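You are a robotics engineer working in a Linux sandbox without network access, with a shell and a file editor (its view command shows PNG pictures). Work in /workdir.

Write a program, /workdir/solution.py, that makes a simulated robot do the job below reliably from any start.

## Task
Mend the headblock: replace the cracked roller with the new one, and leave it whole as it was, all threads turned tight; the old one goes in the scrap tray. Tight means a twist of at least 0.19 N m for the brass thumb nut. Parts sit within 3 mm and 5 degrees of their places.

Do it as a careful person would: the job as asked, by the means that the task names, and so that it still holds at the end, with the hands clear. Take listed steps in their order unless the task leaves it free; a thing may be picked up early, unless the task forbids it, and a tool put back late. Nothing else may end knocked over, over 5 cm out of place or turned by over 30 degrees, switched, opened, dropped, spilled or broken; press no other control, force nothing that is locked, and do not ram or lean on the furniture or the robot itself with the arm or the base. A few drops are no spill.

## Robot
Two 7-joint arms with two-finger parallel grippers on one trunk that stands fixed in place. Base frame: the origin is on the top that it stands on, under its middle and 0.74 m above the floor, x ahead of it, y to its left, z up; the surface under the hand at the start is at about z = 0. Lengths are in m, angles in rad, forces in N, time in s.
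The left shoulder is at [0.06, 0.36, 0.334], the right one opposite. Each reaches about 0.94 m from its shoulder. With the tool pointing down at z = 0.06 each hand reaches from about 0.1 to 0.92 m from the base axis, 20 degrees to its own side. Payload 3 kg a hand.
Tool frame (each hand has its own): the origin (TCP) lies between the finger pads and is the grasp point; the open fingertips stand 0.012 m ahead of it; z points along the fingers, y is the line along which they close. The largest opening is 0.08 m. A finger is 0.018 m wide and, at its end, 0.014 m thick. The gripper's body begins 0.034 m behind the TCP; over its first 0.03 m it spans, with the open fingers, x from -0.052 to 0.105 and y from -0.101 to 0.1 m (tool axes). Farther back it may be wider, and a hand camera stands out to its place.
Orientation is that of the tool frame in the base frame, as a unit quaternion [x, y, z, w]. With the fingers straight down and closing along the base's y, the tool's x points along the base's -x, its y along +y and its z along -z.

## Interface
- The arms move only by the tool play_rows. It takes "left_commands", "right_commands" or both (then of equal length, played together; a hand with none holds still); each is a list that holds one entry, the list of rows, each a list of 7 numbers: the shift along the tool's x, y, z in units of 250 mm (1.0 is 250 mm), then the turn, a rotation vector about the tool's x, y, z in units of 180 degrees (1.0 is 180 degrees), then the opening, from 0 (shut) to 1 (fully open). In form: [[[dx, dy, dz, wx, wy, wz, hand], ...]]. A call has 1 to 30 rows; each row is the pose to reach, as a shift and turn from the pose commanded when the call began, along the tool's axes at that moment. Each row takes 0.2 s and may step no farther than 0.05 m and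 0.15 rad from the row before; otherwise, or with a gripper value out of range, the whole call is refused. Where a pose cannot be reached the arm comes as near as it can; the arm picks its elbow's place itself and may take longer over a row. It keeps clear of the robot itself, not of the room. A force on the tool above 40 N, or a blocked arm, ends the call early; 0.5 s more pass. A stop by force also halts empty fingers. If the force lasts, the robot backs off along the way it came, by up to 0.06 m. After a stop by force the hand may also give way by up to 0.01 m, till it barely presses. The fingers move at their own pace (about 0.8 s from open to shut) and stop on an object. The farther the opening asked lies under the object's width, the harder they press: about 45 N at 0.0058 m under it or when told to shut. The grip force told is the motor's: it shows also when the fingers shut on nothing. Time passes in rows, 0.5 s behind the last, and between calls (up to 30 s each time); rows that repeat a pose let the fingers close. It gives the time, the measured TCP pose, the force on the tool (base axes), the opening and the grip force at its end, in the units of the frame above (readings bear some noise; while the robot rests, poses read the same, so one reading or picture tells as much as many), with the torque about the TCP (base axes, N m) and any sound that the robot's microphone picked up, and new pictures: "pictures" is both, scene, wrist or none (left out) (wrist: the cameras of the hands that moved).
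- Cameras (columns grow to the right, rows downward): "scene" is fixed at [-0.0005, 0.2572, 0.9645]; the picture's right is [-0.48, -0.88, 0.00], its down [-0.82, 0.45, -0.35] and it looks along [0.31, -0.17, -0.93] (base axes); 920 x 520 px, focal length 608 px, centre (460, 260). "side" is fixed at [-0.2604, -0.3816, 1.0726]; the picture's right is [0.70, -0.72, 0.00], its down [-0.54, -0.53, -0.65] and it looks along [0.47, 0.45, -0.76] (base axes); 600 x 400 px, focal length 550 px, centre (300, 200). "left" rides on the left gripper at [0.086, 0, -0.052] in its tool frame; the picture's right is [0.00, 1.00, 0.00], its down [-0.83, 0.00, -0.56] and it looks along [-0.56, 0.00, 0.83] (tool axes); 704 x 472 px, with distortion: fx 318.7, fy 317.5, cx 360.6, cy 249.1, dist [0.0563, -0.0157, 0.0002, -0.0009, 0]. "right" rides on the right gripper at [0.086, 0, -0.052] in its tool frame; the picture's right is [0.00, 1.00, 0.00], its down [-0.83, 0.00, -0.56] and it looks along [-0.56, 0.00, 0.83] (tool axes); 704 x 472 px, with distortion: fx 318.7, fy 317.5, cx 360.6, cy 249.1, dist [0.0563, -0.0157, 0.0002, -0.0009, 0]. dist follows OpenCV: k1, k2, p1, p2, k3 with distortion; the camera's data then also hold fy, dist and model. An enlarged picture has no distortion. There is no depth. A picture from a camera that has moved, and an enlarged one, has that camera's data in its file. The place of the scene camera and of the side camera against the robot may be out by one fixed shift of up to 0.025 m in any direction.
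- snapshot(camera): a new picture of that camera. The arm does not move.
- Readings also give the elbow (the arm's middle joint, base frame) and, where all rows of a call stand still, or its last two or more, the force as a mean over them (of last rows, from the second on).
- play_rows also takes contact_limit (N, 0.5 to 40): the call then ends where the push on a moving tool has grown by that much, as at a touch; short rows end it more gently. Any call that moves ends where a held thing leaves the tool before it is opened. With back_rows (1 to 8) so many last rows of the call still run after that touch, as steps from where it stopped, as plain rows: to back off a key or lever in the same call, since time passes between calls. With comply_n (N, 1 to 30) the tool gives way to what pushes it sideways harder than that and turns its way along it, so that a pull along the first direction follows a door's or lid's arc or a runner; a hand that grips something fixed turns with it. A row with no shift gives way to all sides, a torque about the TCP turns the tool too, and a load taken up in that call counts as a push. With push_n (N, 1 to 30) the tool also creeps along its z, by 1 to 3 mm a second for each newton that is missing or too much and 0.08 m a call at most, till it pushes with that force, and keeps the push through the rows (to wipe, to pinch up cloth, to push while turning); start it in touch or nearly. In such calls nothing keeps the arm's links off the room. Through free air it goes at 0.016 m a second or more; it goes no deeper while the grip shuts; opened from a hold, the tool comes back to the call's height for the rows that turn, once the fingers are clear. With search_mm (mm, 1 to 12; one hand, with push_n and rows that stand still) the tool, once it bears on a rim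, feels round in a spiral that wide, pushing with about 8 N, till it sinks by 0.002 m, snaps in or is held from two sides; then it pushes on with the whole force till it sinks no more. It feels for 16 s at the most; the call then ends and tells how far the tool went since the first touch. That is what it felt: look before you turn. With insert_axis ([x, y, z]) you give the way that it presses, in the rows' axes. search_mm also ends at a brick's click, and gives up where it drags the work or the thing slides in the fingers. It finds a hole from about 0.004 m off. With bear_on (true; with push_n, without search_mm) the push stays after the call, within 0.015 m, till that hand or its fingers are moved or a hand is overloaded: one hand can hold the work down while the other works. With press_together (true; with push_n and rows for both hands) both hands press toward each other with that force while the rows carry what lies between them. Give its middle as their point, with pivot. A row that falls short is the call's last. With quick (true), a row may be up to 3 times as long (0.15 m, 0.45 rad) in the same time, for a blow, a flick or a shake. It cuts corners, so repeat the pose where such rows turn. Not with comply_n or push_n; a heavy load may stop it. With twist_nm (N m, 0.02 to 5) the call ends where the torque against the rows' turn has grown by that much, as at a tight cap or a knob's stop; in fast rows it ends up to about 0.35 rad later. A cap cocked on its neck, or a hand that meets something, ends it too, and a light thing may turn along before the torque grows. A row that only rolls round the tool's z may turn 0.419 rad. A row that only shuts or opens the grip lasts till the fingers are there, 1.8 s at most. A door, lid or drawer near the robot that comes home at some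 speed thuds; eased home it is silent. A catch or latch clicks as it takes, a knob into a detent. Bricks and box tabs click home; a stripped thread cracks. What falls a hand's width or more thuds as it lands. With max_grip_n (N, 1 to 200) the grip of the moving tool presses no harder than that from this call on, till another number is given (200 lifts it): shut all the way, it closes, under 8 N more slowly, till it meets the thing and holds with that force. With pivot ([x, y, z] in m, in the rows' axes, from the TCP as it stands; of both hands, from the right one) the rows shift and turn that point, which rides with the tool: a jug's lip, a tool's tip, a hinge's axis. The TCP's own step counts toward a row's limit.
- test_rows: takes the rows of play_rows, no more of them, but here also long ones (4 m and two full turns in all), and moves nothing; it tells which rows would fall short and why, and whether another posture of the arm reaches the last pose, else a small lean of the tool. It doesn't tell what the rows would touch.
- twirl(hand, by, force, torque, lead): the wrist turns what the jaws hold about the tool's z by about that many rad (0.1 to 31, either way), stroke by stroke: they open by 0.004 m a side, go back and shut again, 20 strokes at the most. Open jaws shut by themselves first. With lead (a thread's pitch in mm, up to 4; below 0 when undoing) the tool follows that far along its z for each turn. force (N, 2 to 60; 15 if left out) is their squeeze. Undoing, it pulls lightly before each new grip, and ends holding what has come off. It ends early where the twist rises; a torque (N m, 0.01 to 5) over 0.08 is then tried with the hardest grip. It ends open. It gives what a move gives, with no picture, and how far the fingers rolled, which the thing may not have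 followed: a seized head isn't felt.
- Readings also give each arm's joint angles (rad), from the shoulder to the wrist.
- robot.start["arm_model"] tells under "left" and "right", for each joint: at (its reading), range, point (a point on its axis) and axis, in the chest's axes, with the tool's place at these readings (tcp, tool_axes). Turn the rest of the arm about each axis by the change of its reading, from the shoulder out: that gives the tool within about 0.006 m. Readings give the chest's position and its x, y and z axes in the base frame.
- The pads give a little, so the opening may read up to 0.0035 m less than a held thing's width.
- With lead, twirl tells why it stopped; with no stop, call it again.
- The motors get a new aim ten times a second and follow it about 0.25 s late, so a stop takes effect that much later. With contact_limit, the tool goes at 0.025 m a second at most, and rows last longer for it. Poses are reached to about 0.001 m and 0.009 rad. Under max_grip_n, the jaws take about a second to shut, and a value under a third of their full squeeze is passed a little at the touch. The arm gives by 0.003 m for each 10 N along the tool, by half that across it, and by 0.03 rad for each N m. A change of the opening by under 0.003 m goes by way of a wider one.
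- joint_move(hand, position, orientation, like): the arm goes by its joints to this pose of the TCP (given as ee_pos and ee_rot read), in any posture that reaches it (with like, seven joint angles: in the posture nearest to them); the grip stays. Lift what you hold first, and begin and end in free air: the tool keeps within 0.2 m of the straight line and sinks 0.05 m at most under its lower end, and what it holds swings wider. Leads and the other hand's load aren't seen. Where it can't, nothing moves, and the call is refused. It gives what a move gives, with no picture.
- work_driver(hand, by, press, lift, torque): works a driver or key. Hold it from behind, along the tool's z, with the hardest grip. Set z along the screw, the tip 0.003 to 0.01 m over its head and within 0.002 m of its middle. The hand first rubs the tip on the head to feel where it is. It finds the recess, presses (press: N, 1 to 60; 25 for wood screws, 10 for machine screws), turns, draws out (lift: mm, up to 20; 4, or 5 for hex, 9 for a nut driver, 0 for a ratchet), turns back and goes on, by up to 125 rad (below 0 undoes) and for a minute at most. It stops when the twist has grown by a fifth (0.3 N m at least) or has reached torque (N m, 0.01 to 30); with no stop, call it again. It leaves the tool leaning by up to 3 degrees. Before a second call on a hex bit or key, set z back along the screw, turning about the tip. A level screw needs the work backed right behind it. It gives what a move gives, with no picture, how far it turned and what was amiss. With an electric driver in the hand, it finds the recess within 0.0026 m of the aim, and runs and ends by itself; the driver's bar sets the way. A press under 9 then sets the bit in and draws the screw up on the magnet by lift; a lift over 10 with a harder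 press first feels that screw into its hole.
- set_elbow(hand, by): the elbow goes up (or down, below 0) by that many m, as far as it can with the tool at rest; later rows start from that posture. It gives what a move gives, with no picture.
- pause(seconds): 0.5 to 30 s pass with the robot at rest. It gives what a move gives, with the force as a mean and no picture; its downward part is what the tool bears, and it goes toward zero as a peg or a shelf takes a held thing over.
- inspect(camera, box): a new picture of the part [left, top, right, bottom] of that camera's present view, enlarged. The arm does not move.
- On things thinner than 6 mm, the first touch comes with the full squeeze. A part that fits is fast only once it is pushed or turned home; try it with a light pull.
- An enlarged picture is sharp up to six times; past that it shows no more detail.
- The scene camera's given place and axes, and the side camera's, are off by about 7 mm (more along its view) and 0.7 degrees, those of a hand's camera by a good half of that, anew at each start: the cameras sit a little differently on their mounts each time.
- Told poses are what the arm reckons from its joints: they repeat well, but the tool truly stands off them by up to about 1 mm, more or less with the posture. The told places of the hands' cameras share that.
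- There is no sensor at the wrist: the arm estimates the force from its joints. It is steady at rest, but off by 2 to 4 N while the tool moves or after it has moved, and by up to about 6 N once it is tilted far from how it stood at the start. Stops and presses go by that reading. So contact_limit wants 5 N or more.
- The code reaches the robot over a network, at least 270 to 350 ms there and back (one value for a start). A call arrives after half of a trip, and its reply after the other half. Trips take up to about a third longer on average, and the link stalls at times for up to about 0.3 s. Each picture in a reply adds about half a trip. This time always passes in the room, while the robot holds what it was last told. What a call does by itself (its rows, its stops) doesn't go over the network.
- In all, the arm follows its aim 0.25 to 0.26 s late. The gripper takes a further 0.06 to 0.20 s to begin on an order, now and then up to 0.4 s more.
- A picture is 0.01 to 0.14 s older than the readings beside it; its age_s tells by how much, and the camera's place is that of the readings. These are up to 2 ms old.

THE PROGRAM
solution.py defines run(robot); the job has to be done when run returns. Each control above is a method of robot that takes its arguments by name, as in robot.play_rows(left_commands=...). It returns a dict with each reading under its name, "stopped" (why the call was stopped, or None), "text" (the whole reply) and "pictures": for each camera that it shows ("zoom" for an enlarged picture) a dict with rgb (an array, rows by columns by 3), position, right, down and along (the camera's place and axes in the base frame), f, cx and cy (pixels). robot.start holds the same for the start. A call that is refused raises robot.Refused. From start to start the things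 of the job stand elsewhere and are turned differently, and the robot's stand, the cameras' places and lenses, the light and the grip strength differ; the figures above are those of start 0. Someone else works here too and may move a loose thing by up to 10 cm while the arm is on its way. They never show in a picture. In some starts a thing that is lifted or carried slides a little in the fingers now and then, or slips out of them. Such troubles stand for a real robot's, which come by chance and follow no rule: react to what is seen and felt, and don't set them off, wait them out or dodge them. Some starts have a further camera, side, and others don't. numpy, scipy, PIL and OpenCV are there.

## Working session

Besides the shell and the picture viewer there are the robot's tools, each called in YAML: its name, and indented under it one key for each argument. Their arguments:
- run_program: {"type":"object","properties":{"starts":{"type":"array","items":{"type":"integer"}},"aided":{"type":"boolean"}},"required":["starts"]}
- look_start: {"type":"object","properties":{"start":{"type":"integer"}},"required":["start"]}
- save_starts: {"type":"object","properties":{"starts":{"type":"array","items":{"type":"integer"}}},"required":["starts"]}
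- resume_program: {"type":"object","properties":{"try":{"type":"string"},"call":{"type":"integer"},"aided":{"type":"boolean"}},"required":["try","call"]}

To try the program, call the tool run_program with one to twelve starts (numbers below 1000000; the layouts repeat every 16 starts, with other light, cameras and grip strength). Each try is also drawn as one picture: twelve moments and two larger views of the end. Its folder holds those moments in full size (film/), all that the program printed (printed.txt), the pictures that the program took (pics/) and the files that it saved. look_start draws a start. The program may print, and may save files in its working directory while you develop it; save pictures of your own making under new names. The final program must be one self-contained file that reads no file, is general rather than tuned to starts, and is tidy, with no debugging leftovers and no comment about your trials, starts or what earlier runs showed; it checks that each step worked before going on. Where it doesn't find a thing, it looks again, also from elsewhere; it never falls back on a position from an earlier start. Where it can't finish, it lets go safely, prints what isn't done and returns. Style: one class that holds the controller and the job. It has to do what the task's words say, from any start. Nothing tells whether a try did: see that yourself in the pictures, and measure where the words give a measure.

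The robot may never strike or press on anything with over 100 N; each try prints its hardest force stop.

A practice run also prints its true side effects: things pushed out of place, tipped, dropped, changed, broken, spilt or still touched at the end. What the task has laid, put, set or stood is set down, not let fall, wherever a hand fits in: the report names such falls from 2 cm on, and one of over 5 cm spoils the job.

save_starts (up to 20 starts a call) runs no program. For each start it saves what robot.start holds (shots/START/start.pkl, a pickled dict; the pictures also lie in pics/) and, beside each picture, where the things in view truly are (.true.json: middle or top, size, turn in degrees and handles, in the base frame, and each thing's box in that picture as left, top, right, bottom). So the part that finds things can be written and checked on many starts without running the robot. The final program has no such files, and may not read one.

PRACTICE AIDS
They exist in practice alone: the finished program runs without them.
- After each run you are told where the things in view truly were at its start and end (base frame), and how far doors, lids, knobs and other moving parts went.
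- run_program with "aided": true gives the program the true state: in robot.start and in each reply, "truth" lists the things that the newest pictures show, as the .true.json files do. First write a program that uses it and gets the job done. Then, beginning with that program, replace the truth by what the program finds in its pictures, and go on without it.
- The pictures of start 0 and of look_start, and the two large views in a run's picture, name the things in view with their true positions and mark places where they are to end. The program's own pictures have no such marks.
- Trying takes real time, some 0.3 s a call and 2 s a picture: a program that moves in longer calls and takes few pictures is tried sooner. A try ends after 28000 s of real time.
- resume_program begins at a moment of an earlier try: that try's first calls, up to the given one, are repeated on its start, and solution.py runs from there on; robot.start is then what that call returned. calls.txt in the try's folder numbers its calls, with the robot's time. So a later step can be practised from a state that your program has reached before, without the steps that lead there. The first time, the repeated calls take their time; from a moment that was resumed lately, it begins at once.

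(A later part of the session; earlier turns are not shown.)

```bash
cd /workdir; cat dev/c_motion.py
```

```text
# ---------------------------------------------------------------- the controller and the job

PITCH = 0.001
THREAD = 0.0058
LIGHT_GRIP, FIRM_GRIP, HARD_GRIP = 14, 38, 48
ROOM_TO_TURN, ROOM_TO_GRASP, ROOM_TO_LEAN = 0.42, 0.34, 0.3
LEANS = (0.0, -0.16, -0.32, -0.46, -0.57, 0.32)
TABLE, TABLE_REACH = np.array([0.33, 0.03, 0.0]), (0.33, 0.55)
STATIONS = [((0.28, 0.05, 0.36), 0, 20), ((0.3, -0.15, 0.42), 90, 30), ((0.3, 0.12, 0.4), 90, 10)]
MORE_STATIONS = [((0.28, 0.2, 0.34), 45, 10), ((0.34, 0.05, 0.36), 170, 15), ((0.32, -0.18, 0.36), 10, 20)]
CALIBRATION_STATIONS = [(0, 0.21, 0), (0, 0.125, 0.025), (60, 0.15, 0), (120, 0.14, 0.01), (180, 0.125, 0.025), (180, 0.2, 0)]


class Trouble(Exception):
    """A step could not be done."""


class NoWay(Trouble):
    """The robot can't bring the hand where it is wanted."""


def part(name, shape, seat, seated=True):
    """A part of the job. On its seat (in the headblock's frame) it may stand proud; off it, it has a pose or is lost."""
    return SimpleNamespace(name=name, shape=shape, seat=seat, seated=seated, proud=0.0, pose=None, lost=False)


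class HeadblockMender:
    def __init__(self, robot):
        self.robot = robot
        self.arms = {hand: read_arm(robot.start, hand) for hand in SIDE}
        self.offsets = {hand: np.zeros(3) for hand in SIDE}
        self.camera_log = {hand: [] for hand in SIDE}
        self.state = self.tools = None
        self.take_readings(robot.start)
        self.aims = dict(self.tools)
        self.doubt = {hand: 1.0 for hand in SIDE}
        self.openings = {hand: FULL_OPENING for hand in SIDE}
        self.hand = 'right'
        self.mounts = {hand: np.zeros(6) for hand in SIDE}
        self.calibrated = set()
        self.shunned = None
        self.views = []
        self.bumps = np.zeros((0, 3))
        self.empty = np.zeros(ROOM.shape[:3], bool)
        self.block = self.leaflet = self.scrap_tray = self.spares_tray = None
        self.nuts = [part('nut', NUT, stud + NUT_SEAT * UP) for stud in STUDS]
        self.cover = part('cover', COVER, COVER_SEAT * UP)
        self.old_roller = part('cracked roller', OLD_ROLLER, SPINDLE + ROLLER_SEAT * UP)
        self.new_roller = part('new roller', NEW_ROLLER, SPINDLE + ROLLER_SEAT * UP, seated=False)
        self.parts = self.nuts + [self.cover, self.old_roller, self.new_roller]
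        self.cover_bearing = 0.0
        self.held = self.grip = self.squeeze = None

    # ------------------------------------------------------------ readings and rows

    def call(self, control, **arguments):
        try:
            reply = getattr(self.robot, control)(**arguments)
        except self.robot.Refused as refusal:
            self.note('REFUSAL', control, refusal)  # dev
            raise NoWay(f'the robot refuses ({refusal})') from refusal
        if 'left_ee_pos' in reply:
            self.take_readings(reply)
        return reply

    def take_readings(self, reply):
        self.state = reply
        self.tools = {hand: placed(self.reading('ee_pos', hand) + self.offsets[hand],
                                   Rotation.from_quat(self.reading('ee_rot', hand)).as_matrix()) for hand in SIDE}

    def take_camera_pose(self, camera):
        """Takes the tool's pose from that of its camera, which is fresher than the last reading. How the camera
        is told to ride on the tool, and the small fixed offset of the readings, are learnt from all views so far."""
        log = self.camera_log[self.hand]
        log.append((self.measured().axes, camera.axes, camera.at - self.reading('ee_pos')))
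        tools, cameras, gaps = map(np.array, zip(*log))
        rates = np.vstack([np.hstack([axes, np.eye(3)[:, :2]]) for axes in tools])
        solved = np.linalg.solve(rates.T @ rates + np.diag([0, 0, 0, 0.3, 0.3]), rates.T @ gaps.ravel())
        axes = camera.axes @ Rotation.from_matrix(cameras.transpose(0, 2, 1) @ tools).mean().as_matrix()
        self.offsets[self.hand][:2] = solved[3:]
        self.tools[self.hand] = placed(camera.at - axes @ solved[:3], axes)

    def reading(self, name, hand=None):
        return np.array(self.state[f'{hand or self.hand}_{name}'])

    def measured(self):
        return self.tools[self.hand]

    @property
    def aim(self):
        """The pose last commanded, which the rows of the next call start from."""
        return self.aims[self.hand]

    @property
    def arm(self):
        return self.arms[self.hand]

    def rows(self, poses, openings):
        rows, last = [], np.zeros(3)
        for pose, opening in zip(poses, openings):
            turn = turn_between(self.aim.axes, pose.axes)
            the_long_way = turn * (1 - 2 * np.pi / max(np.linalg.norm(turn), 1e-6))
            last = turn if np.linalg.norm(turn - last) < np.pi else the_long_way
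            rows.append([*((pose.at - self.aim.at) @ self.aim.axes / 0.25), *(last / np.pi), opening / FULL_OPENING])
        return [np.array(rows).tolist()]

    def play(self, poses, openings=None, touching=False, **limits):
        """Plays the poses; tells whether the tool got to the last one. A stop that no limit asked for is a trouble."""
        openings = openings or [self.openings[self.hand]] * len(poses)
        for first in range(0, len(poses), 30):
            batch, grips = poses[first:first + 30], openings[first:first + 30]
            start = self.aim
            reply = self.call('play_rows', **{f'{self.hand}_commands': self.rows(batch, grips)}, **limits)
            self.openings[self.hand] = grips[-1]
            end, now = batch[-1], self.measured()
            off = turn_between(end.axes, now.axes)
            if reply['stopped'] or np.linalg.norm(now.at - end.at) > 0.005 or np.linalg.norm(off) > 0.05:
                self.note('stop', reply['stopped'], now.at, end.at, self.reading('wrist_force'))  # dev
                way = end.at - start.at
                if 'contact_limit' in limits and self.still_held():
                    now = placed(start.at + way * ((now.at - start.at) @ way) / (way @ way), end.axes)
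                self.aims[self.hand], self.doubt[self.hand] = now, 1.0
                self.check_hold()
                if reply['stopped'] and not limits:
                    raise Trouble('the arm met something')
                return False
            self.doubt[self.hand] += 0.01 + (np.linalg.norm(end.at - start.at) / 0.2) ** 2
            gain = 0.0 if touching else self.doubt[self.hand] / (self.doubt[self.hand] + 1)
            self.doubt[self.hand] *= 1 - gain
            self.aims[self.hand] = placed(end.at + gain * (now.at - end.at), end.axes @ turned(min(gain, 0.25) * off))
            self.check_hold()
        return True

    def holds(self, part):
        return part.shape.widths[0] < self.reading('gripper_width') < part.shape.widths[1]

    def still_held(self):
        return not self.held or self.reading('gripper_width') > self.held.shape.widths[0] - 0.003

    def check_hold(self):
        if not self.still_held():
            part, self.held = self.held, None
            part.lost = not part.seated
            last = joined(self.measured(), self.grip)
            part.pose = placed(at_height(last.at, part.shape.half[2]), spun(bearing_of(last)))
            raise Trouble(f'the {part.name} slipped out of the fingers')

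    @property
    def load(self):
        """The held part as a box in the tool's frame."""
        if self.held:
            corners = carried(self.grip, corners_of(self.held.shape))
            return (*self.grip.at[:2], *np.ptp(corners, axis=0)[:2] / 2, corners[:, 2].max())
        return None

    def shift(self, point, axes=None, step=0.04, **limits):
        goal = placed(point, self.aim.axes if axes is None else axes)
        return self.play(glide(self.aim, goal, step), **limits)

    def open_jaws(self, opening):
        self.play([self.aim], [min(opening, FULL_OPENING)], touching=True)

    def shut_jaws(self, squeeze):
        if self.openings[self.hand] or squeeze != self.squeeze:
            self.squeeze = squeeze
            self.play([self.aim], [0.0], touching=True, max_grip_n=squeeze)
            self.note('shut', squeeze, self.reading('gripper_width'), self.reading('finger_force'), self.reading('wrist_force'))  # dev

    def in_reach(self, poses):
        poses = poses[::-1][::int(np.ceil(len(poses) / 30))][::-1]
        rows = self.rows(poses, [self.openings[self.hand]] * len(poses))
        verdict = self.call('test_rows', **{f'{self.hand}_commands': rows})['text']
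        if 'fall short' in verdict: self.note('refused', verdict[-260:])  # dev
        return 'fall short' not in verdict

    def swing(self, pose, posture):
        """Goes to the pose by the joints; tells whether the robot agreed to."""
        try:
            reply = self.call('joint_move', hand=self.hand, position=(pose.at - self.offsets[self.hand]).tolist(),
                              orientation=Rotation.from_matrix(pose.axes).as_quat().tolist(), like=posture.tolist())
        except NoWay:
            return False
        there = not reply['stopped'] and np.linalg.norm(self.measured().at - pose.at) < 0.004
        self.aims[self.hand], self.doubt[self.hand] = pose if there else self.measured(), 0.5
        self.check_hold()
        if reply['stopped']:
            raise Trouble('the arm met something')
        return there

    # ------------------------------------------------------------ planning and travel

    def other_balls(self):
        return arm_balls(self.arms[OTHER[self.hand]], self.reading('joint angles', OTHER[self.hand]))

    def follow(self, postures, sequences):
        """The postures after each pose of the sequences, and the least margin on each."""
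        margins, visited, other = np.inf, [], self.other_balls()
        for poses in zip(*sequences):
            postures, miss = inverse(self.arm, postures, np.array([pose.at for pose in poses]),
                                     np.array([pose.axes for pose in poses]))
            margin = np.where(miss < 0.002, posture_margin(self.arm, postures, other), -0.05 - miss)
            margins = np.minimum(margins, margin)
            visited.append(postures)
        return visited, margins

    def plans(self, sequences, costs, tops, opening, wanted=0.015):
        """Ranks sequences of poses, best first, each with the posture that suits it."""
        swivels, dislikes = np.array([(-0.4, 0.0014), (0.0, 0.0006), (0.4, 0.0002), (0.8, 0.001), (1.4, 0.012)]).T
        repeated = [sequence for sequence in sequences for _ in swivels]
        seeds = [seed_posture(self.arm, sequence[0], swivel) for sequence in sequences for swivel in swivels]
        visited, margins = self.follow(np.array(seeds), repeated)
        margins = margins.reshape(len(sequences), -1)
        scores = np.minimum(margins, 0.025) + 2 * np.minimum(margins - 0.005, 0) - dislikes
        found, tops = [], tops[tops[:, 2] > TRAY_FLOOR + 0.001]
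        for index, (sequence, cost) in enumerate(zip(sequences, costs)):
            best = scores[index].argmax()
            if margins[index, best] < -0.012:
                continue
            room = min(hand_margin(pose, opening, tops, None if step else self.load) for step, pose in enumerate(sequence))
            found.append(SimpleNamespace(
                index=index, poses=sequence, posture=visited[0][index * len(swivels) + best], room=room,
                margin=margins[index, best], score=scores[index, best] + min(room, wanted) + 2 * min(room, 0) - cost))
        return sorted((plan for plan in found if plan.room > -0.02), key=lambda plan: -plan.score)

    def route(self, goal, sweep, tops):
        """Up, across and down to the goal, no higher than the things on the way ask for, should the load dip."""
        start, opening, load = self.aim, float(self.reading('gripper_width')), self.load
        load = load and (*load[:4], load[4] + 0.25 * load[2])
        for height in np.arange(min(start.at[2], goal.at[2]), 0.46, 0.015):
            first, last = (placed(at_height(pose.at, max(height, pose.at[2])), pose.axes) for pose in (start, goal))
            if all(hand_margin(pose, opening, tops, load) > 0.02 for pose in glide(first, last, 0.015, 0.07, sweep)):
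                break
        rise = glide(start, first) + [first] if first.at[2] > start.at[2] + 1e-4 else []
        sink = [last] + glide(last, goal) if last.at[2] > goal.at[2] + 1e-4 else []
        return rise + glide(first, last, sweep=sweep) + sink

    def travel(self, plan, tops):
        """Brings the hand to the plan's first pose, in a posture that can do the rest."""
        goal, posture = plan.poses[0], self.reading('joint angles')
        sweep = wrapped(yaw_of(goal.axes) - yaw_of(self.aim.axes))
        bearings = (plan.posture[0] + plan.posture[2]) - (posture[0] + posture[2])
        by_joints = self.arm.side * (bearings - (plan.posture[6] - posture[6]))
        sweep += 2 * np.pi * np.round((by_joints - sweep) / (2 * np.pi))
        path, rest = self.route(goal, sweep, tops), plan.poses[1:]
        start_margin = posture_margin(self.arm, posture, self.other_balls())[0]
        roomy = self.follow(posture, [path + rest])[1][0] > min(plan.margin, start_margin, 0.012) - 0.004
        if roomy and self.in_reach(path + rest):
            return self.play(path)
        if self.change_posture(plan, tops):
            return not rest or self.in_reach(rest)
        path = self.route(goal, sweep, tops)
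        return not roomy and self.in_reach(path + rest) and self.play(path)

    def change_posture(self, plan, tops):
        goal, opening = plan.poses[0], float(self.reading('gripper_width'))
        for height in np.arange(min(self.aim.at[2], goal.at[2]), 0.46, 0.03):
            ends = [placed(at_height(pose.at, max(height, pose.at[2])), pose.axes) for pose in (self.aim, goal)]
            first = inverse(self.arm, self.reading('joint angles'), ends[0].at, ends[0].axes)[0][0]
            last = inverse(self.arm, plan.posture, ends[1].at, ends[1].axes)[0][0]
            _, _, tcps, tools = forward(self.arm, np.linspace(first, last, 20))
            if min(hand_margin(placed(tcp, tool), opening, tops, self.load) for tcp, tool in zip(tcps, tools)) > 0.03 \
                    and tcps[:, 2].min() > 0.07:
                break
        if ends[0].at[2] > self.aim.at[2] + 1e-4:
            self.shift(ends[0].at)
        return self.swing(ends[1], last) and (ends[1].at[2] < goal.at[2] + 1e-4 or self.shift(goal.at, goal.axes))

    def go(self, plans, tops):
        """Travels to the start of the best plan that the robot can follow."""
        for plan in plans[:6]:
            self.note('plan', plan.index, 'margin %.3f room %.3f' % (plan.margin, plan.room), plan.poses[-1].at, 'yaw %.0f lean %.2f' % (np.degrees(yaw_of(plan.poses[0].axes)), lean_of(plan.poses[0].axes)))  # dev
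            if self.travel(plan, tops):
                return plan
        raise NoWay('the arm finds no way there')

    def go_high(self):
        """Brings the hand to a roomy place high over its own side of the table."""
        turns, tops = np.radians([0, -60, 60, -120, 120, 180]), self.tops()
        poses = [[placed([0.4, -0.1 * self.arm.side, 0.45], pointing_down(yaw_of(self.aim.axes) + turn))] for turn in turns]
        self.go(self.plans(poses, 0.002 * np.abs(turns), tops, FULL_OPENING), tops)

    def park(self):
        """Folds the arm away, high up, with the flat of its shoulder toward the work."""
        posture = np.array([0.6, -0.1, -0.86, 1.75, -0.08, 1.45, -0.8])
        _, _, tcp, tool = forward(self.arm, posture)
        parked = placed(tcp[0], tool[0])
        if not (self.shift(at_height(self.aim.at, max(self.aim.at[2], 0.4))) and self.swing(parked, posture)):
            with suppress(NoWay):
                self.go_high()
            self.swing(parked, posture)

    def change_hands(self):
        """Parks the working arm and brings the other one over the table."""
        self.park()
        self.hand = OTHER[self.hand]
        self.note('HAND', self.hand)  # dev
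        ready = placed([0.36, -0.05 * self.arm.side, 0.4], pointing_down(self.arm.side * np.pi / 4))
        self.swing(ready, inverse(self.arm, seed_posture(self.arm, ready, 0.3), ready.at, ready.axes)[0][0])

    def ease(self, hand, places):
        """How well an arm lies for the places: (point, least distance from the shoulder that the work there wants)."""
        distances = np.array([apart(point, self.arms[hand].points[0]) for point, _ in places])
        lack = min(0.0, *(distances - [least for _, least in places]), *(0.8 - distances))
        return lack + 0.015 * (hand == self.hand) - 0.2 * (hand == self.shunned)
```

```bash
cd /workdir; cat dev/d_job.py | sed -n 1,450p
```

```text
    # ------------------------------------------------------------ what stands where

    def seat_of(self, part):
        bearing = bearing_of(self.block)
        if part is self.cover:
            bearing = self.cover_bearing + wrapped(bearing - self.cover_bearing, np.pi)
        return placed(carried(self.block, part.seat + part.proud * UP), spun(bearing))

    def pose_of(self, part):
        return self.seat_of(part) if part.seated else part.pose

    def tray_at(self, point):
        trays = ((SCRAP_TRAY, self.scrap_tray), (SPARES_TRAY, self.spares_tray))
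        return next((pose for shape, pose in trays if pose and over(point, shape, pose)), None)

    def floor_at(self, point):
        return TRAY_FLOOR if self.tray_at(point) else 0.0

    def stands_well(self, part):
        """Whether a loose part stands upright on the table or in a tray."""
        bottom = part.pose.at[2] - part.shape.half[2]
        return tilt_of(part.pose) < 0.12 and abs(bottom - self.floor_at(part.pose.at)) < 0.0035

    def things(self):
        """The shapes and poses of the things that are known to stand on the table."""
        things = [(BLOCK, self.block), (LEAFLET, self.leaflet), (SCRAP_TRAY, self.scrap_tray), (SPARES_TRAY, self.spares_tray)]
        things += [(part.shape, self.pose_of(part)) for part in self.parts if self.block and part is not self.held]
        return [(shape, pose) for shape, pose in things if pose]

    def known_tops(self, *without):
        skipped = [self.pose_of(part).at for part in without if self.pose_of(part)]
        return np.vstack([self.bumps] + [carried(pose, shape.tops) for shape, pose in self.things()
                                         if not any(np.array_equal(pose.at, at) for at in skipped)])

    def tops(self, *without):
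        """Points on the tops of all that the hand has to miss: the known things, and what was not seen to be empty."""
        levels = np.cumprod(~self.empty, axis=2).sum(2)
        others = (ROOM[:, :, 0] + 0.015 * levels[..., None] * UP)[levels > 0]
        for shape, pose in self.things():
            others = others[~over(others, shape, pose, 0.02)]
        return np.vstack([others, self.known_tops(*without)])

    # ------------------------------------------------------------ looking

    def look(self):
        """A view from the working hand. It also brings up to date how a held part sits in the fingers."""
        view = view_of(self.call('snapshot', camera=self.hand)['pictures'][self.hand], self.mounts[self.hand])
        self.take_camera_pose(view.told)
        self.shot = getattr(self, 'shot', 0) + 1; self.note('look', self.shot, self.measured().at, (self.offsets[self.hand][:2] * 1e3).round(1))  # dev
        self.record()  # dev
        tool = self.measured()
        for side in (-1, 1):
            hide(view, carried(tool, finger_corners(self.reading('gripper_width'), side)))
        self.check_hold()
        if self.held:
            found = in_fingers(view, self.held.shape, tool, self.grip)
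            self.note('grip', self.held.name, 'q %.2f' % found.quality, np.kron(np.eye(2), tool.axes.T) @ gap_between(joined(tool, self.grip), found) * [1e3, 1e3, 1e3, 57, 57, 57], 'w', self.reading('gripper_width'), self.true(self.held, found))  # dev
            if found.quality > 0.45 and self.hand in self.calibrated:
                self.grip = within(tool, found)
            hide(view, carried(joined(tool, self.grip), corners_of(self.held.shape)))
        self.empty |= seen_empty(view, self.leaflet)
        return view

    def look_down_on(self, point, height, yaw=None, ahead=0.0):
        """A view of the point from about that height, with the camera looking toward yaw if one is given."""
        yaws = np.radians(np.arange(0, 360, 30)) if yaw is None else yaw + np.radians([0, -15, 15, -30, 30])
        wanted = yaw_of(self.aim.axes) if yaw is None else yaw
        choices = [(turn, lift, back) for turn in yaws for lift in (0, 0.04, 0.09) for back in (0, 0.04, 0.08)]
        poses = [[placed(at_height(point, height + lift) + (ahead - back) * heading(turn), pointing_down(turn))]
                 for turn, lift, back in choices]
        costs = [0.005 * abs(wrapped(turn - wanted)) + 0.1 * (lift + back) for turn, lift, back in choices]
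        tops = self.tops()
        self.go(self.plans(poses, costs, tops, FULL_OPENING), tops)
        return self.look()

    def look_around(self, point):
        """Views of the point from two or more sides."""
        views, first = [], yaw_of(self.aim.axes)
        self.openings[self.hand] = FULL_OPENING
        for turn in np.radians([0, 80, -80, 180]):
            if len(views) < 3:
                with suppress(NoWay):
                    views.append(self.look_down_on(point, 0.16, first + turn))
        return views

    def believable(self, found, shape, least):
        """The good sightings, leaving out what is only printed on the leaflet."""
        self.note('sight', [name for name, value in globals().items() if value is shape], *['| %s c%.2f q%.2f t%.0f' % (pose.at, pose.colour, pose.quality, np.degrees(tilt_of(pose))) for pose in found])  # dev
        return [pose for pose in found if pose.merit > least
                and (shape is LEAFLET or not self.leaflet or not over(pose.at, LEAFLET, self.leaflet))]

    def sight(self, views, shape, middle, reach, yaws, least):
        return self.believable(sightings(views, shape, middle, reach, yaws), shape, least)

    def survey(self, stations=STATIONS):
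        """Looks over the whole table from high up."""
        self.openings[self.hand] = FULL_OPENING
        self.shift(at_height(self.aim.at, max(self.aim.at[2], 0.2 if self.leaflet else 0.38)))
        tops, self.views = self.tops(), []
        for point, yaw, lean in stations:
            pose = placed(np.multiply(point, (1, self.arm.side, 1)), pointing_down(*np.radians([self.arm.side * yaw, lean])))
            plans = self.plans([[pose]], [0], tops, FULL_OPENING)
            if plans and self.travel(plans[0], tops):
                self.views.append(self.look())
        if not self.views:
            raise Trouble('the camera gets no view of the table')
        self.map_table()
        self.empty = np.any([seen_empty(view, self.leaflet) for view in self.views], axis=0)

    def map_table(self):
        half_turn = np.radians(np.arange(0, 180, 8))
        for name, shape, yaws, colour in (('leaflet', LEAFLET, np.radians(np.arange(-160, -19, 4)), 0.7),
                                          ('scrap_tray', SCRAP_TRAY, half_turn, 0.65), ('spares_tray', SPARES_TRAY, half_turn, 0.65)):
            found = [pose for pose in self.sight(self.views, shape, TABLE, TABLE_REACH, yaws, 0.15) if pose.colour > colour]
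            if found:
                slid = [joined(found[0], placed((along, 0, 0), np.eye(3))) for along in np.linspace(-0.03, 0.03, 7)]
                poses = [refined(self.views, shape, pose, 0.008, turn=0.03) for pose in slid if shape is LEAFLET]
                setattr(self, name, max(found[:1] + poses, key=lambda pose: pose.quality))

    def block_shape(self):
        if not self.cover.seated:
            return BLOCK
        return closed_block([nut.seat + nut.proud * UP if nut.seated else None for nut in self.nuts])

    def find_block(self, views, reach=0.14):
        """Looks for the headblock around its last place, and either way round if it is open; tells whether it showed."""
        shape, ways = self.block_shape(), [0.0] if self.cover.seated else [0.0, np.pi]
        views = self.apart_from_others(None, views)
        found = max((refined(views, shape, placed(self.block.at, spun(way) @ self.block.axes), 0.003, turn=0.02) for way in ways),
                    key=lambda pose: pose.support)
        if found.quality < 0.8:
            yaws = np.add.outer(ways, bearing_of(self.block) + np.radians(np.arange(-48, 49, 4))).ravel()
            for pose in self.sight(views, shape, self.block.at, reach, yaws, 0.12):
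                if pose.colour > 0.55 and pose.support > 1.1 * found.support:
                    found = pose
        self.note('block', 'q %.2f s %.0f' % (found.quality, found.support), found.at, (found.at - self.block.at) * 1e3, 'turn %.2f' % np.degrees(wrapped(bearing_of(found) - bearing_of(self.block))), self.true(SimpleNamespace(name='headblock'), found))  # dev
        if found.quality < 0.35:
            return False
        if found.axes[:, 0] @ self.block.axes[:, 0] < 0:
            self.nuts.reverse()
            self.nuts[0].seat, self.nuts[1].seat = self.nuts[1].seat, self.nuts[0].seat
        self.block = placed(at_height(found.at, 0), found.axes)
        return True

    def apart_from_others(self, part, views):
        """The views without the other round parts, which could be taken for the part (None: for the headblock)."""
        others = [other for other in self.parts if other.shape.rounds and other is not part and other is not self.held]
        others = [other for other in others if (part and (other.shape is NUT or not self.cover.seated) if other.seated
                                                else other.pose and not other.lost)]
        return [without(view, [carried(self.pose_of(other), corners_of(other.shape)) for other in others]) for view in views]

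    def place_at(self, part, pose):
        """Notes where a part lies; of its two like ends, each stays the one that it was."""
        turn = wrapped(bearing_of(pose) - bearing_of(part.pose)) if part.pose else 0.0
        part.pose = placed(pose.at, pose.axes @ spun(np.pi * (abs(turn) > np.pi / 2)))

    def find_upright(self, part, views, middle, reach):
        """Looks for a part that stands on the table or in a tray; tells whether it showed."""
        shape = part.shape
        views, middle = self.apart_from_others(part, views), at_height(middle, shape.half[2] + TRAY_FLOOR / 2)
        found = self.believable(sightings(views, shape, middle, reach, shape.yaws, TRAY_FLOOR / 2), shape, 0.3)
        if not found:
            return False
        best = min((pose for pose in found if pose.merit > 0.7 * found[0].merit), key=lambda pose: apart(pose.at, middle))
        best = placed(at_height(best.at, self.floor_at(best.at) + shape.half[2]), best.axes)
        self.place_at(part, refined(views, shape, best, 0.003, turn=0.02 * (shape is COVER)))
        return True

    def find_fallen(self, part, views, middle, reach):
        """Looks for a part that may lie anyhow; tells whether it showed."""
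        views, last = self.apart_from_others(part, views), part.pose.at if part.pose else middle
        found = self.believable(tumbled(views, part.shape, middle, reach, self.known_tops(part)), part.shape, 0.4)
        if found:
            best = max(found, key=lambda pose: pose.merit - 0.4 * apart(pose.at, last))
            self.place_at(part, right_side_up(views, part.shape, best))
        return bool(found)

    def measure(self, part, views, span):
        """The part's pose, fitted afresh near its last one."""
        level = part.seated or self.stands_well(part)
        rise = 0.006 if part.seated and part.shape is NUT else 0.001 if level else 0.002
        return refined(views, part.shape, self.pose_of(part), span, rise, 0.015 * (part is self.cover), 0 if level else 0.03)

    def find(self, part, views):
        """Looks for a part around its last place; tells whether it showed."""
        if part.seated:
            return self.find_block(views)
        if self.stands_well(part) and self.find_upright(part, views, part.pose.at, 0.14):
            return True
        return self.measure(part, views, 0.003).quality > 0.45 or self.find_fallen(part, views, part.pose.at, 0.04)

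    def search(self, part, tried=()):
        """Looks for a part all over the table, from more places if need be, but not at the poses already tried."""
        for stations in (STATIONS, MORE_STATIONS):
            self.survey(stations)
            if self.find_block(self.views, 0.25) and part.seated:
                return
            hulls = [carried(pose, 1.5 * corners_of(part.shape)) for pose in tried]
            hulls += [carried(self.leaflet, LEAFLET.tops)] if self.leaflet else []
            views = [without(view, hulls) for view in self.views]
            if not part.seated and any(find(part, views, TABLE, TABLE_REACH) for find in (self.find_upright, self.find_fallen)):
                return
        raise Trouble(f'the {part.name} is not to be seen')

    def calibrate_camera(self):
        """Finds how the camera sits on the hand by looking at the headblock from all sides."""
        shape, views, guesses = self.block_shape(), [], []
        self.mounts[self.hand][:] = 0
        front = wrapped(bearing_of(self.block) + np.pi / 2, np.pi)
        for turn, height, ahead in CALIBRATION_STATIONS:
            with suppress(NoWay):
                view = self.look_down_on(self.block.at, height, front + self.arm.side * np.radians(turn), ahead)
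                view, = self.apart_from_others(None, [view])
                yaws = bearing_of(self.block) + np.radians(np.arange(-32, 33, 4))
                found = [pose for rise in (0, -0.012, 0.012)
                         for pose in sightings([view], shape, self.block.at + rise * UP, 0.13, yaws, 0.006)]
                for pose in sorted(self.believable(found, shape, 0.3), key=lambda pose: -pose.support)[:1]:
                    self.block = placed(at_height(pose.at, 0), pose.axes)
                    views.append(view)
                    guesses.append(pose)
        if len(views) < 4:
            raise NoWay('the camera gets too few views of the headblock')
        block = calibrate(views, shape, guesses)
        qualities = [fit([view], shape, block, np.zeros(6), rounds=1).quality for view in views]
        self.note('MOUNT', np.degrees(self.mounts[self.hand][:3]), self.mounts[self.hand][3:] * 1e3, np.array(qualities), np.array([guess.quality for guess in guesses]), block.at)  # dev
        if any(quality < 0.75 * guess.quality for quality, guess in zip(qualities, guesses)):
            self.mounts[self.hand][:] = 0
            raise Trouble('the views of the headblock disagree')
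        self.block = block
        self.calibrated.add(self.hand)

    def prepare(self):
        """Parks the left arm and finds the headblock and the things around it."""
        self.hand = 'left'
        self.park()
        self.hand = 'right'
        for stations in (STATIONS, MORE_STATIONS):
            self.survey(stations)
            found = self.sight(self.views, self.block_shape(), TABLE, TABLE_REACH, np.radians(np.arange(0, 180, 6)), 0.1)
            self.block = next((pose for pose in found if pose.colour > 0.6), self.block)
            if self.block and self.leaflet:
                break
        if not self.block:
            raise Trouble('the headblock is not to be seen')
        self.calibrate_camera()
        self.cover_bearing = bearing_of(self.block)
        self.map_table()
        if not self.find_upright(self.new_roller, self.views, TABLE, TABLE_REACH):
            self.search(self.new_roller)

    # ------------------------------------------------------------ taking and putting down

    def lower(self, goal, beyond=0.0, step=0.005):
        """Goes down to the goal, or a little beyond, till it touches; tells how far above the goal it ended."""
        near = placed(at_height(goal.at, min(goal.at[2] + 0.004, self.aim.at[2] - 0.0005)), goal.axes)
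        self.play(glide(self.aim, near, step) + glide(near, raised(goal, -beyond), 0.0015), touching=True, contact_limit=6)
        gap = self.measured().at[2] - goal.at[2]
        self.note('lower', 'gap %.1f' % (gap * 1e3), 'off', ((self.measured().at - goal.at)[:2] * 1e3).round(1), self.reading('wrist_force'))  # dev
        return gap

    def grasp_pose(self, part, pose, yaw, lean=0.0):
        """Where the tool holds the part well, with the fingertips and the camera short of what the part lies on."""
        above = part.shape.half[2] if abs(pose.axes[2, 2]) > 0.88 else 0.004
        least = FINGERTIP + 0.002 + 0.005 * abs(lean) - min(depth_of(part.shape, pose.axes), pose.at[2] + 0.0005)
        tool = placed(pose.at + max(above + 0.0005, least) * UP, pointing_down(yaw, lean))
        return backed(tool, max(0.003 - carried(tool, CAMERA_CORNER)[2], 0) / np.cos(lean))

    def yaws_for(self, part, pose, on_seat):
        """The yaws of the hand at which its fingers fit around the part; the top of a tipped one is to face the camera."""
        if part is self.cover:
            return bearing_of(pose) + np.array([0, np.pi])
        if part.shape is not NUT and on_seat:
            return bearing_of(self.block) + np.radians([55, 62, 70, 235, 242, 250])
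        tilt, away = tilt_of(pose), np.arctan2(-pose.axes[1, 2], -pose.axes[0, 2])
        if 0.2 < tilt < np.pi - 0.2:
            either_way = not 0.4 < tilt < np.pi - 0.4 or part.shape is not NUT and tilt > 1.3
            return away + np.radians([0, -8, 8] + [180, 172, 188] * int(either_way))
        return bearing_of(not on_seat and self.tray_at(pose.at) or self.block) + np.radians(np.arange(0, 360, 22.5))

    def approach(self, poses, part, height, strokes=0):
        """Travels to that height over one of the poses. With strokes (1: undoing, -1: doing up) the hand
        is given the widest swing that there is room for. Returns the pose and that swing."""
        tops = self.tops(*([] if part is self.held else [part]))
        opening = 2 * part.shape.half[1] + 0.012
        opening = opening if self.held else min(opening, self.openings[self.hand])
        if strokes:
            tops = tops[~over(tops, BLOCK, self.block)]
        if part.seated or part is self.held:
            tops = tops[apart(tops, self.seat_of(part).at) > 0.008]
        ranked = []
        for eighths in (6, 5, 4, 3, 2, 1) if strokes else (0,):
            turns = strokes * np.arange(1, 2 * eighths + 1) * np.pi / 8
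            sequences = [[raised(pose, height), raised(pose, 0.03), pose] + [placed(pose.at, spun(turn) @ pose.axes) for turn in turns]
                         for pose in poses]
            costs = [0.001 * abs(wrapped(yaw_of(pose.axes) - yaw_of(self.aim.axes))) + 0.08 * abs(lean_of(pose.axes))
                     + 0.002 * (6 - eighths) for pose in poses]
            plans = self.plans(sequences, costs, tops, opening)
            for plan in plans:
                plan.swing = eighths * np.pi / 4
            ranked = sorted(ranked + plans[:2 if strokes else 6], key=lambda plan: -plan.score)
            if eighths < 2 or len(ranked) > 3 and min(ranked[0].margin, ranked[0].room) > 0.012:
                with suppress(NoWay):
                    plan = self.go(ranked, self.tops())
                    return plan.poses[2], plan.swing
                ranked = []
        raise NoWay(f'the arm finds no way to the {part.name}')

    def draw_out(self, part):
        """Presses the shut fingers on a part that they can't get around, and draws it to where there is more room."""
        def room(way):
            return sum(things.query((outline + share * way)[:, :2])[0].min() for share in (0.3, 0.6, 1))

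        pose, tops, depth = part.pose, self.tops(part), depth_of(part.shape, part.pose.axes)
        things, outline = cKDTree(tops[tops[:, 2] > pose.at[2] - depth + 0.004, :2]), carried(pose, part.shape.tops)
        way = max((0.036 * heading(angle) for angle in np.radians(np.arange(0, 360, 15))), key=room)
        self.bumps, self.openings[self.hand] = self.bumps[:0], 0.0
        press, _ = self.approach([placed(pose.at + (depth + FINGERTIP) * UP, pointing_down(yaw, lean)) for lean in LEANS
                                  for yaw in bearing_of(pose) + np.radians(np.arange(0, 360, 30))], part, 0.03)
        self.lower(press, 2 * depth, 0.003)
        self.play([self.aim] * 6 + glide(self.aim, placed(self.aim.at + way, self.aim.axes), 0.003), touching=True, push_n=8)
        self.aims[self.hand] = self.measured()
        self.shift(self.aim.at + 0.04 * UP, step=0.01)
        part.pose = placed(pose.at + way / 2, pose.axes)

    def approach_to_grasp(self, part, strokes):
        """Travels high over the part with the jaws as wide as there is room for.
        Returns the pose to grasp it in, the hand's swing there and whether the fingers fit around it."""
        pose, tops = self.pose_of(part), self.known_tops(part)
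        grasps = [self.grasp_pose(part, pose, yaw, lean) for lean in (LEANS[:1] if part.seated else LEANS)
                  for yaw in self.yaws_for(part, pose, part.seated)]
        grasps = [grasp for grasp in grasps if apart(grasp.at, pose.at) < 0.004]
        if part.seated:
            self.openings[self.hand] = 2 * part.shape.half[1] + (0.011 if part is self.old_roller else 0.016)
            return *self.approach(grasps, part, 0.12, strokes), True
        for slack in (0.016, 0.009):
            opening = self.openings[self.hand] = 2 * part.shape.half[1] + slack
            if fitting := [grasp for grasp in grasps if hand_margin(grasp, opening - 0.003, tops) > -0.001]:
                with suppress(NoWay):
                    return *self.approach(fitting, part, 0.12), True
        return *self.approach(grasps, part, 0.12), False

    def close_in(self, part, strokes):
        """Brings the open hand just over the part, wherever it is now.
        Returns the part's pose, the pose to grasp it in and the hand's swing there."""
        for _ in range(5):
            planned = self.pose_of(part)
            grasp, swing, roomy = self.approach_to_grasp(part, strokes)
            views = [self.look()]
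            if not self.find(part, views):
                self.search(part)
                continue
            pose, lean = self.pose_of(part), lean_of(grasp.axes)
            turn = wrapped(bearing_of(pose) - bearing_of(planned)) * (part.seated or part is self.cover)
            if apart(pose.at, planned.at) > 0.012 or abs(turn) > 0.15:
                continue
            if not roomy and not self.tray_at(pose.at):
                self.draw_out(part)
                continue
            yaw = yaw_of(grasp.axes) + turn
            hover = raised(self.grasp_pose(part, pose, yaw, lean), 0.04)
            self.shift(hover.at, hover.axes)
            views.append(self.look())
            found = self.measure(part, views, 0.002)
            self.note('fetch', part.name, 'q %.2f' % found.quality, found.at, (found.at - pose.at) * 1e3, self.true(part, found))  # dev
            if not part.seated and self.stands_well(part) and is_upturned(right_side_up(views, part.shape, found)):
                break
            if fit(views[1:], part.shape, found, np.zeros(6), rounds=1).quality > 0.35 and found.quality > 0.45:
                yaw += wrapped(bearing_of(found) - yaw, np.pi) * (part is self.cover)
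                return found, self.grasp_pose(part, found, yaw, lean), swing
        part.pose, part.seated, part.lost = self.pose_of(part), False, True
        raise Trouble(f'the {part.name} does not lie as it seemed to')

    def fetch(self, part, strokes=0):
        """Finds the part and shuts the fingers on it. Returns the swing that the hand has there."""
        found, grasp, swing = self.close_in(part, strokes)
        self.shift(grasp.at + 0.033 * UP, grasp.axes)
        if self.lower(grasp) > 0.0018 and self.lower(grasp) > 0.0018:
            tips = [(0, side * (self.reading('gripper_width') / 2 + 0.007), FINGERTIP) for side in (-1, 1)]
            self.bumps = np.vstack([self.bumps, carried(self.measured(), tips)])
            raise Trouble(f'the fingers meet something beside the {part.name}')
        self.shut_jaws(HARD_GRIP if strokes > 0 else FIRM_GRIP)
        if not self.holds(part):
            raise Trouble(f'the fingers missed the {part.name}')
        yaw = yaw_of(grasp.axes)
        tipped = np.arctan2(found.axes[:, 2] @ heading(yaw), found.axes[2, 2])
        other_end = part is self.cover and abs(wrapped(bearing_of(found) - yaw)) > np.pi / 2
        part.pose = placed(found.at, spun(yaw) @ turned([0, tipped, 0]) @ spun(np.pi * other_end))
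        self.held, self.grip = part, within(placed(self.measured().at, grasp.axes), part.pose)
        self.bumps = self.bumps[:0]
        self.grip.at[1] = 0.0
        return swing

    def lift(self):
        """Takes the held part up, slowly and feeling, as it may be on a pin."""
        part, start = self.held, self.aim.at
        was_seated, part.seated = part.seated, False
        if not any(self.shift(start + 0.028 * UP, step=0.005, touching=True, contact_limit=9) for _ in range(2)):
            self.lower(placed(start, self.aim.axes))
            self.release()
            part.seated = was_seated
            raise Trouble(f'the {part.name} sticks')

    def tool_for(self, pose):
        """The pose of the tool that brings the held part to the given one."""
        axes = pose.axes @ self.grip.axes.T
        return placed(pose.at - axes @ self.grip.at, axes)

    def tipped_since(self, grip):
        """Whether the held part has tipped so far in the fingers that the hand's way has to be planned anew."""
        return np.linalg.norm(turn_between(grip.axes, self.grip.axes)) > 0.15

    def resting(self, point, yaw, lean):
        """The pose of the tool at which the held part touches down on the point, as upright as the hand can lean it."""
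        shape, top = self.held.shape, self.grip.axes[:, 2]
        righting = wrapped(np.arctan2(top[0], -top[2]) - 0.35, np.pi) + 0.35
        axes = pointing_down(yaw, np.clip(righting + lean, -0.3, 0.75)) @ self.grip.axes
        tool = self.tool_for(placed(point + depth_of(shape, axes) * UP, axes))
        tips = carried(tool, [(x, 0, FINGERTIP) for x in (-0.009, 0.009)])
        return raised(tool, max(point[2] + 0.0005 - tips[:, 2].min(), 0))

    def release(self, by=0.012):
        part, self.held = self.held, None
        pose = joined(self.measured(), self.grip)
        part.pose, part.lost = placed(pose.at, spun(bearing_of(pose))), tilt_of(pose) > 0.5
        self.open_jaws(2 * part.shape.half[1] + by)

    def free_places(self, shape):
        """Bare places near the headblock with room for the hand: (point, yaw, cost). The best one is kept for the cover."""
        feet = [disc(0.1, 0.1, *arm.points[0, :2]) for arm in self.arms.values()] + [disc(0.07, 0.1)]
        tops = np.vstack([self.tops()] + feet)
        if self.cover.seated and shape is not COVER:
            for point, yaw, _ in sorted(self.free_places(COVER), key=lambda place: place[2])[:1]:
                tops = np.vstack([tops, carried(placed(point, spun(yaw)), slab(0.094, 0.045, 0.01))])
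        things, tall_things = cKDTree(tops[:, :2]), cKDTree(tops[tops[:, 2] > 0.035, :2])
        points = ROOM[10:54:2, 16:96:2, 0].reshape(-1, 3)
        shoulders = [apart(points, self.arms[hand].points[0]) for hand in (self.hand, OTHER[self.hand])]
        awkward = 0.03 * apart(points, self.block.at) + (0.2, 0.06) @ np.maximum(ROOM_TO_GRASP - np.array(shoulders), 0)
        spine = [(share * (shape.half[0] - shape.half[1]), 0, 0) for share in np.linspace(-1, 1, 7)]
        spine += [(0, side * 0.02, 0) for side in (-1, 1)]
        body = [(0, -0.06, 0), (0, 0, 0), (0, 0.06, 0), (-0.06, 0, 0)]
        places = []
        for yaw in np.radians(np.arange(0, 360, 30)):
            room, hand_room = (tree.query((points[:, None] + offsets @ spun(yaw).T)[..., :2])[0].min(1) - radius
                               for tree, offsets, radius in ((things, spine, shape.half[1]), (tall_things, body, 0.055)))
            costs = awkward + 0.5 * np.maximum(0.03 - room, 0) + 0.5 * np.maximum(0.02 - hand_room, 0)
            costs[room < 0.008] = np.inf
            for _ in range(8):
                best = costs.argmin()
                if np.isfinite(costs[best]):
                    places.append((points[best], yaw, costs[best]))
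```

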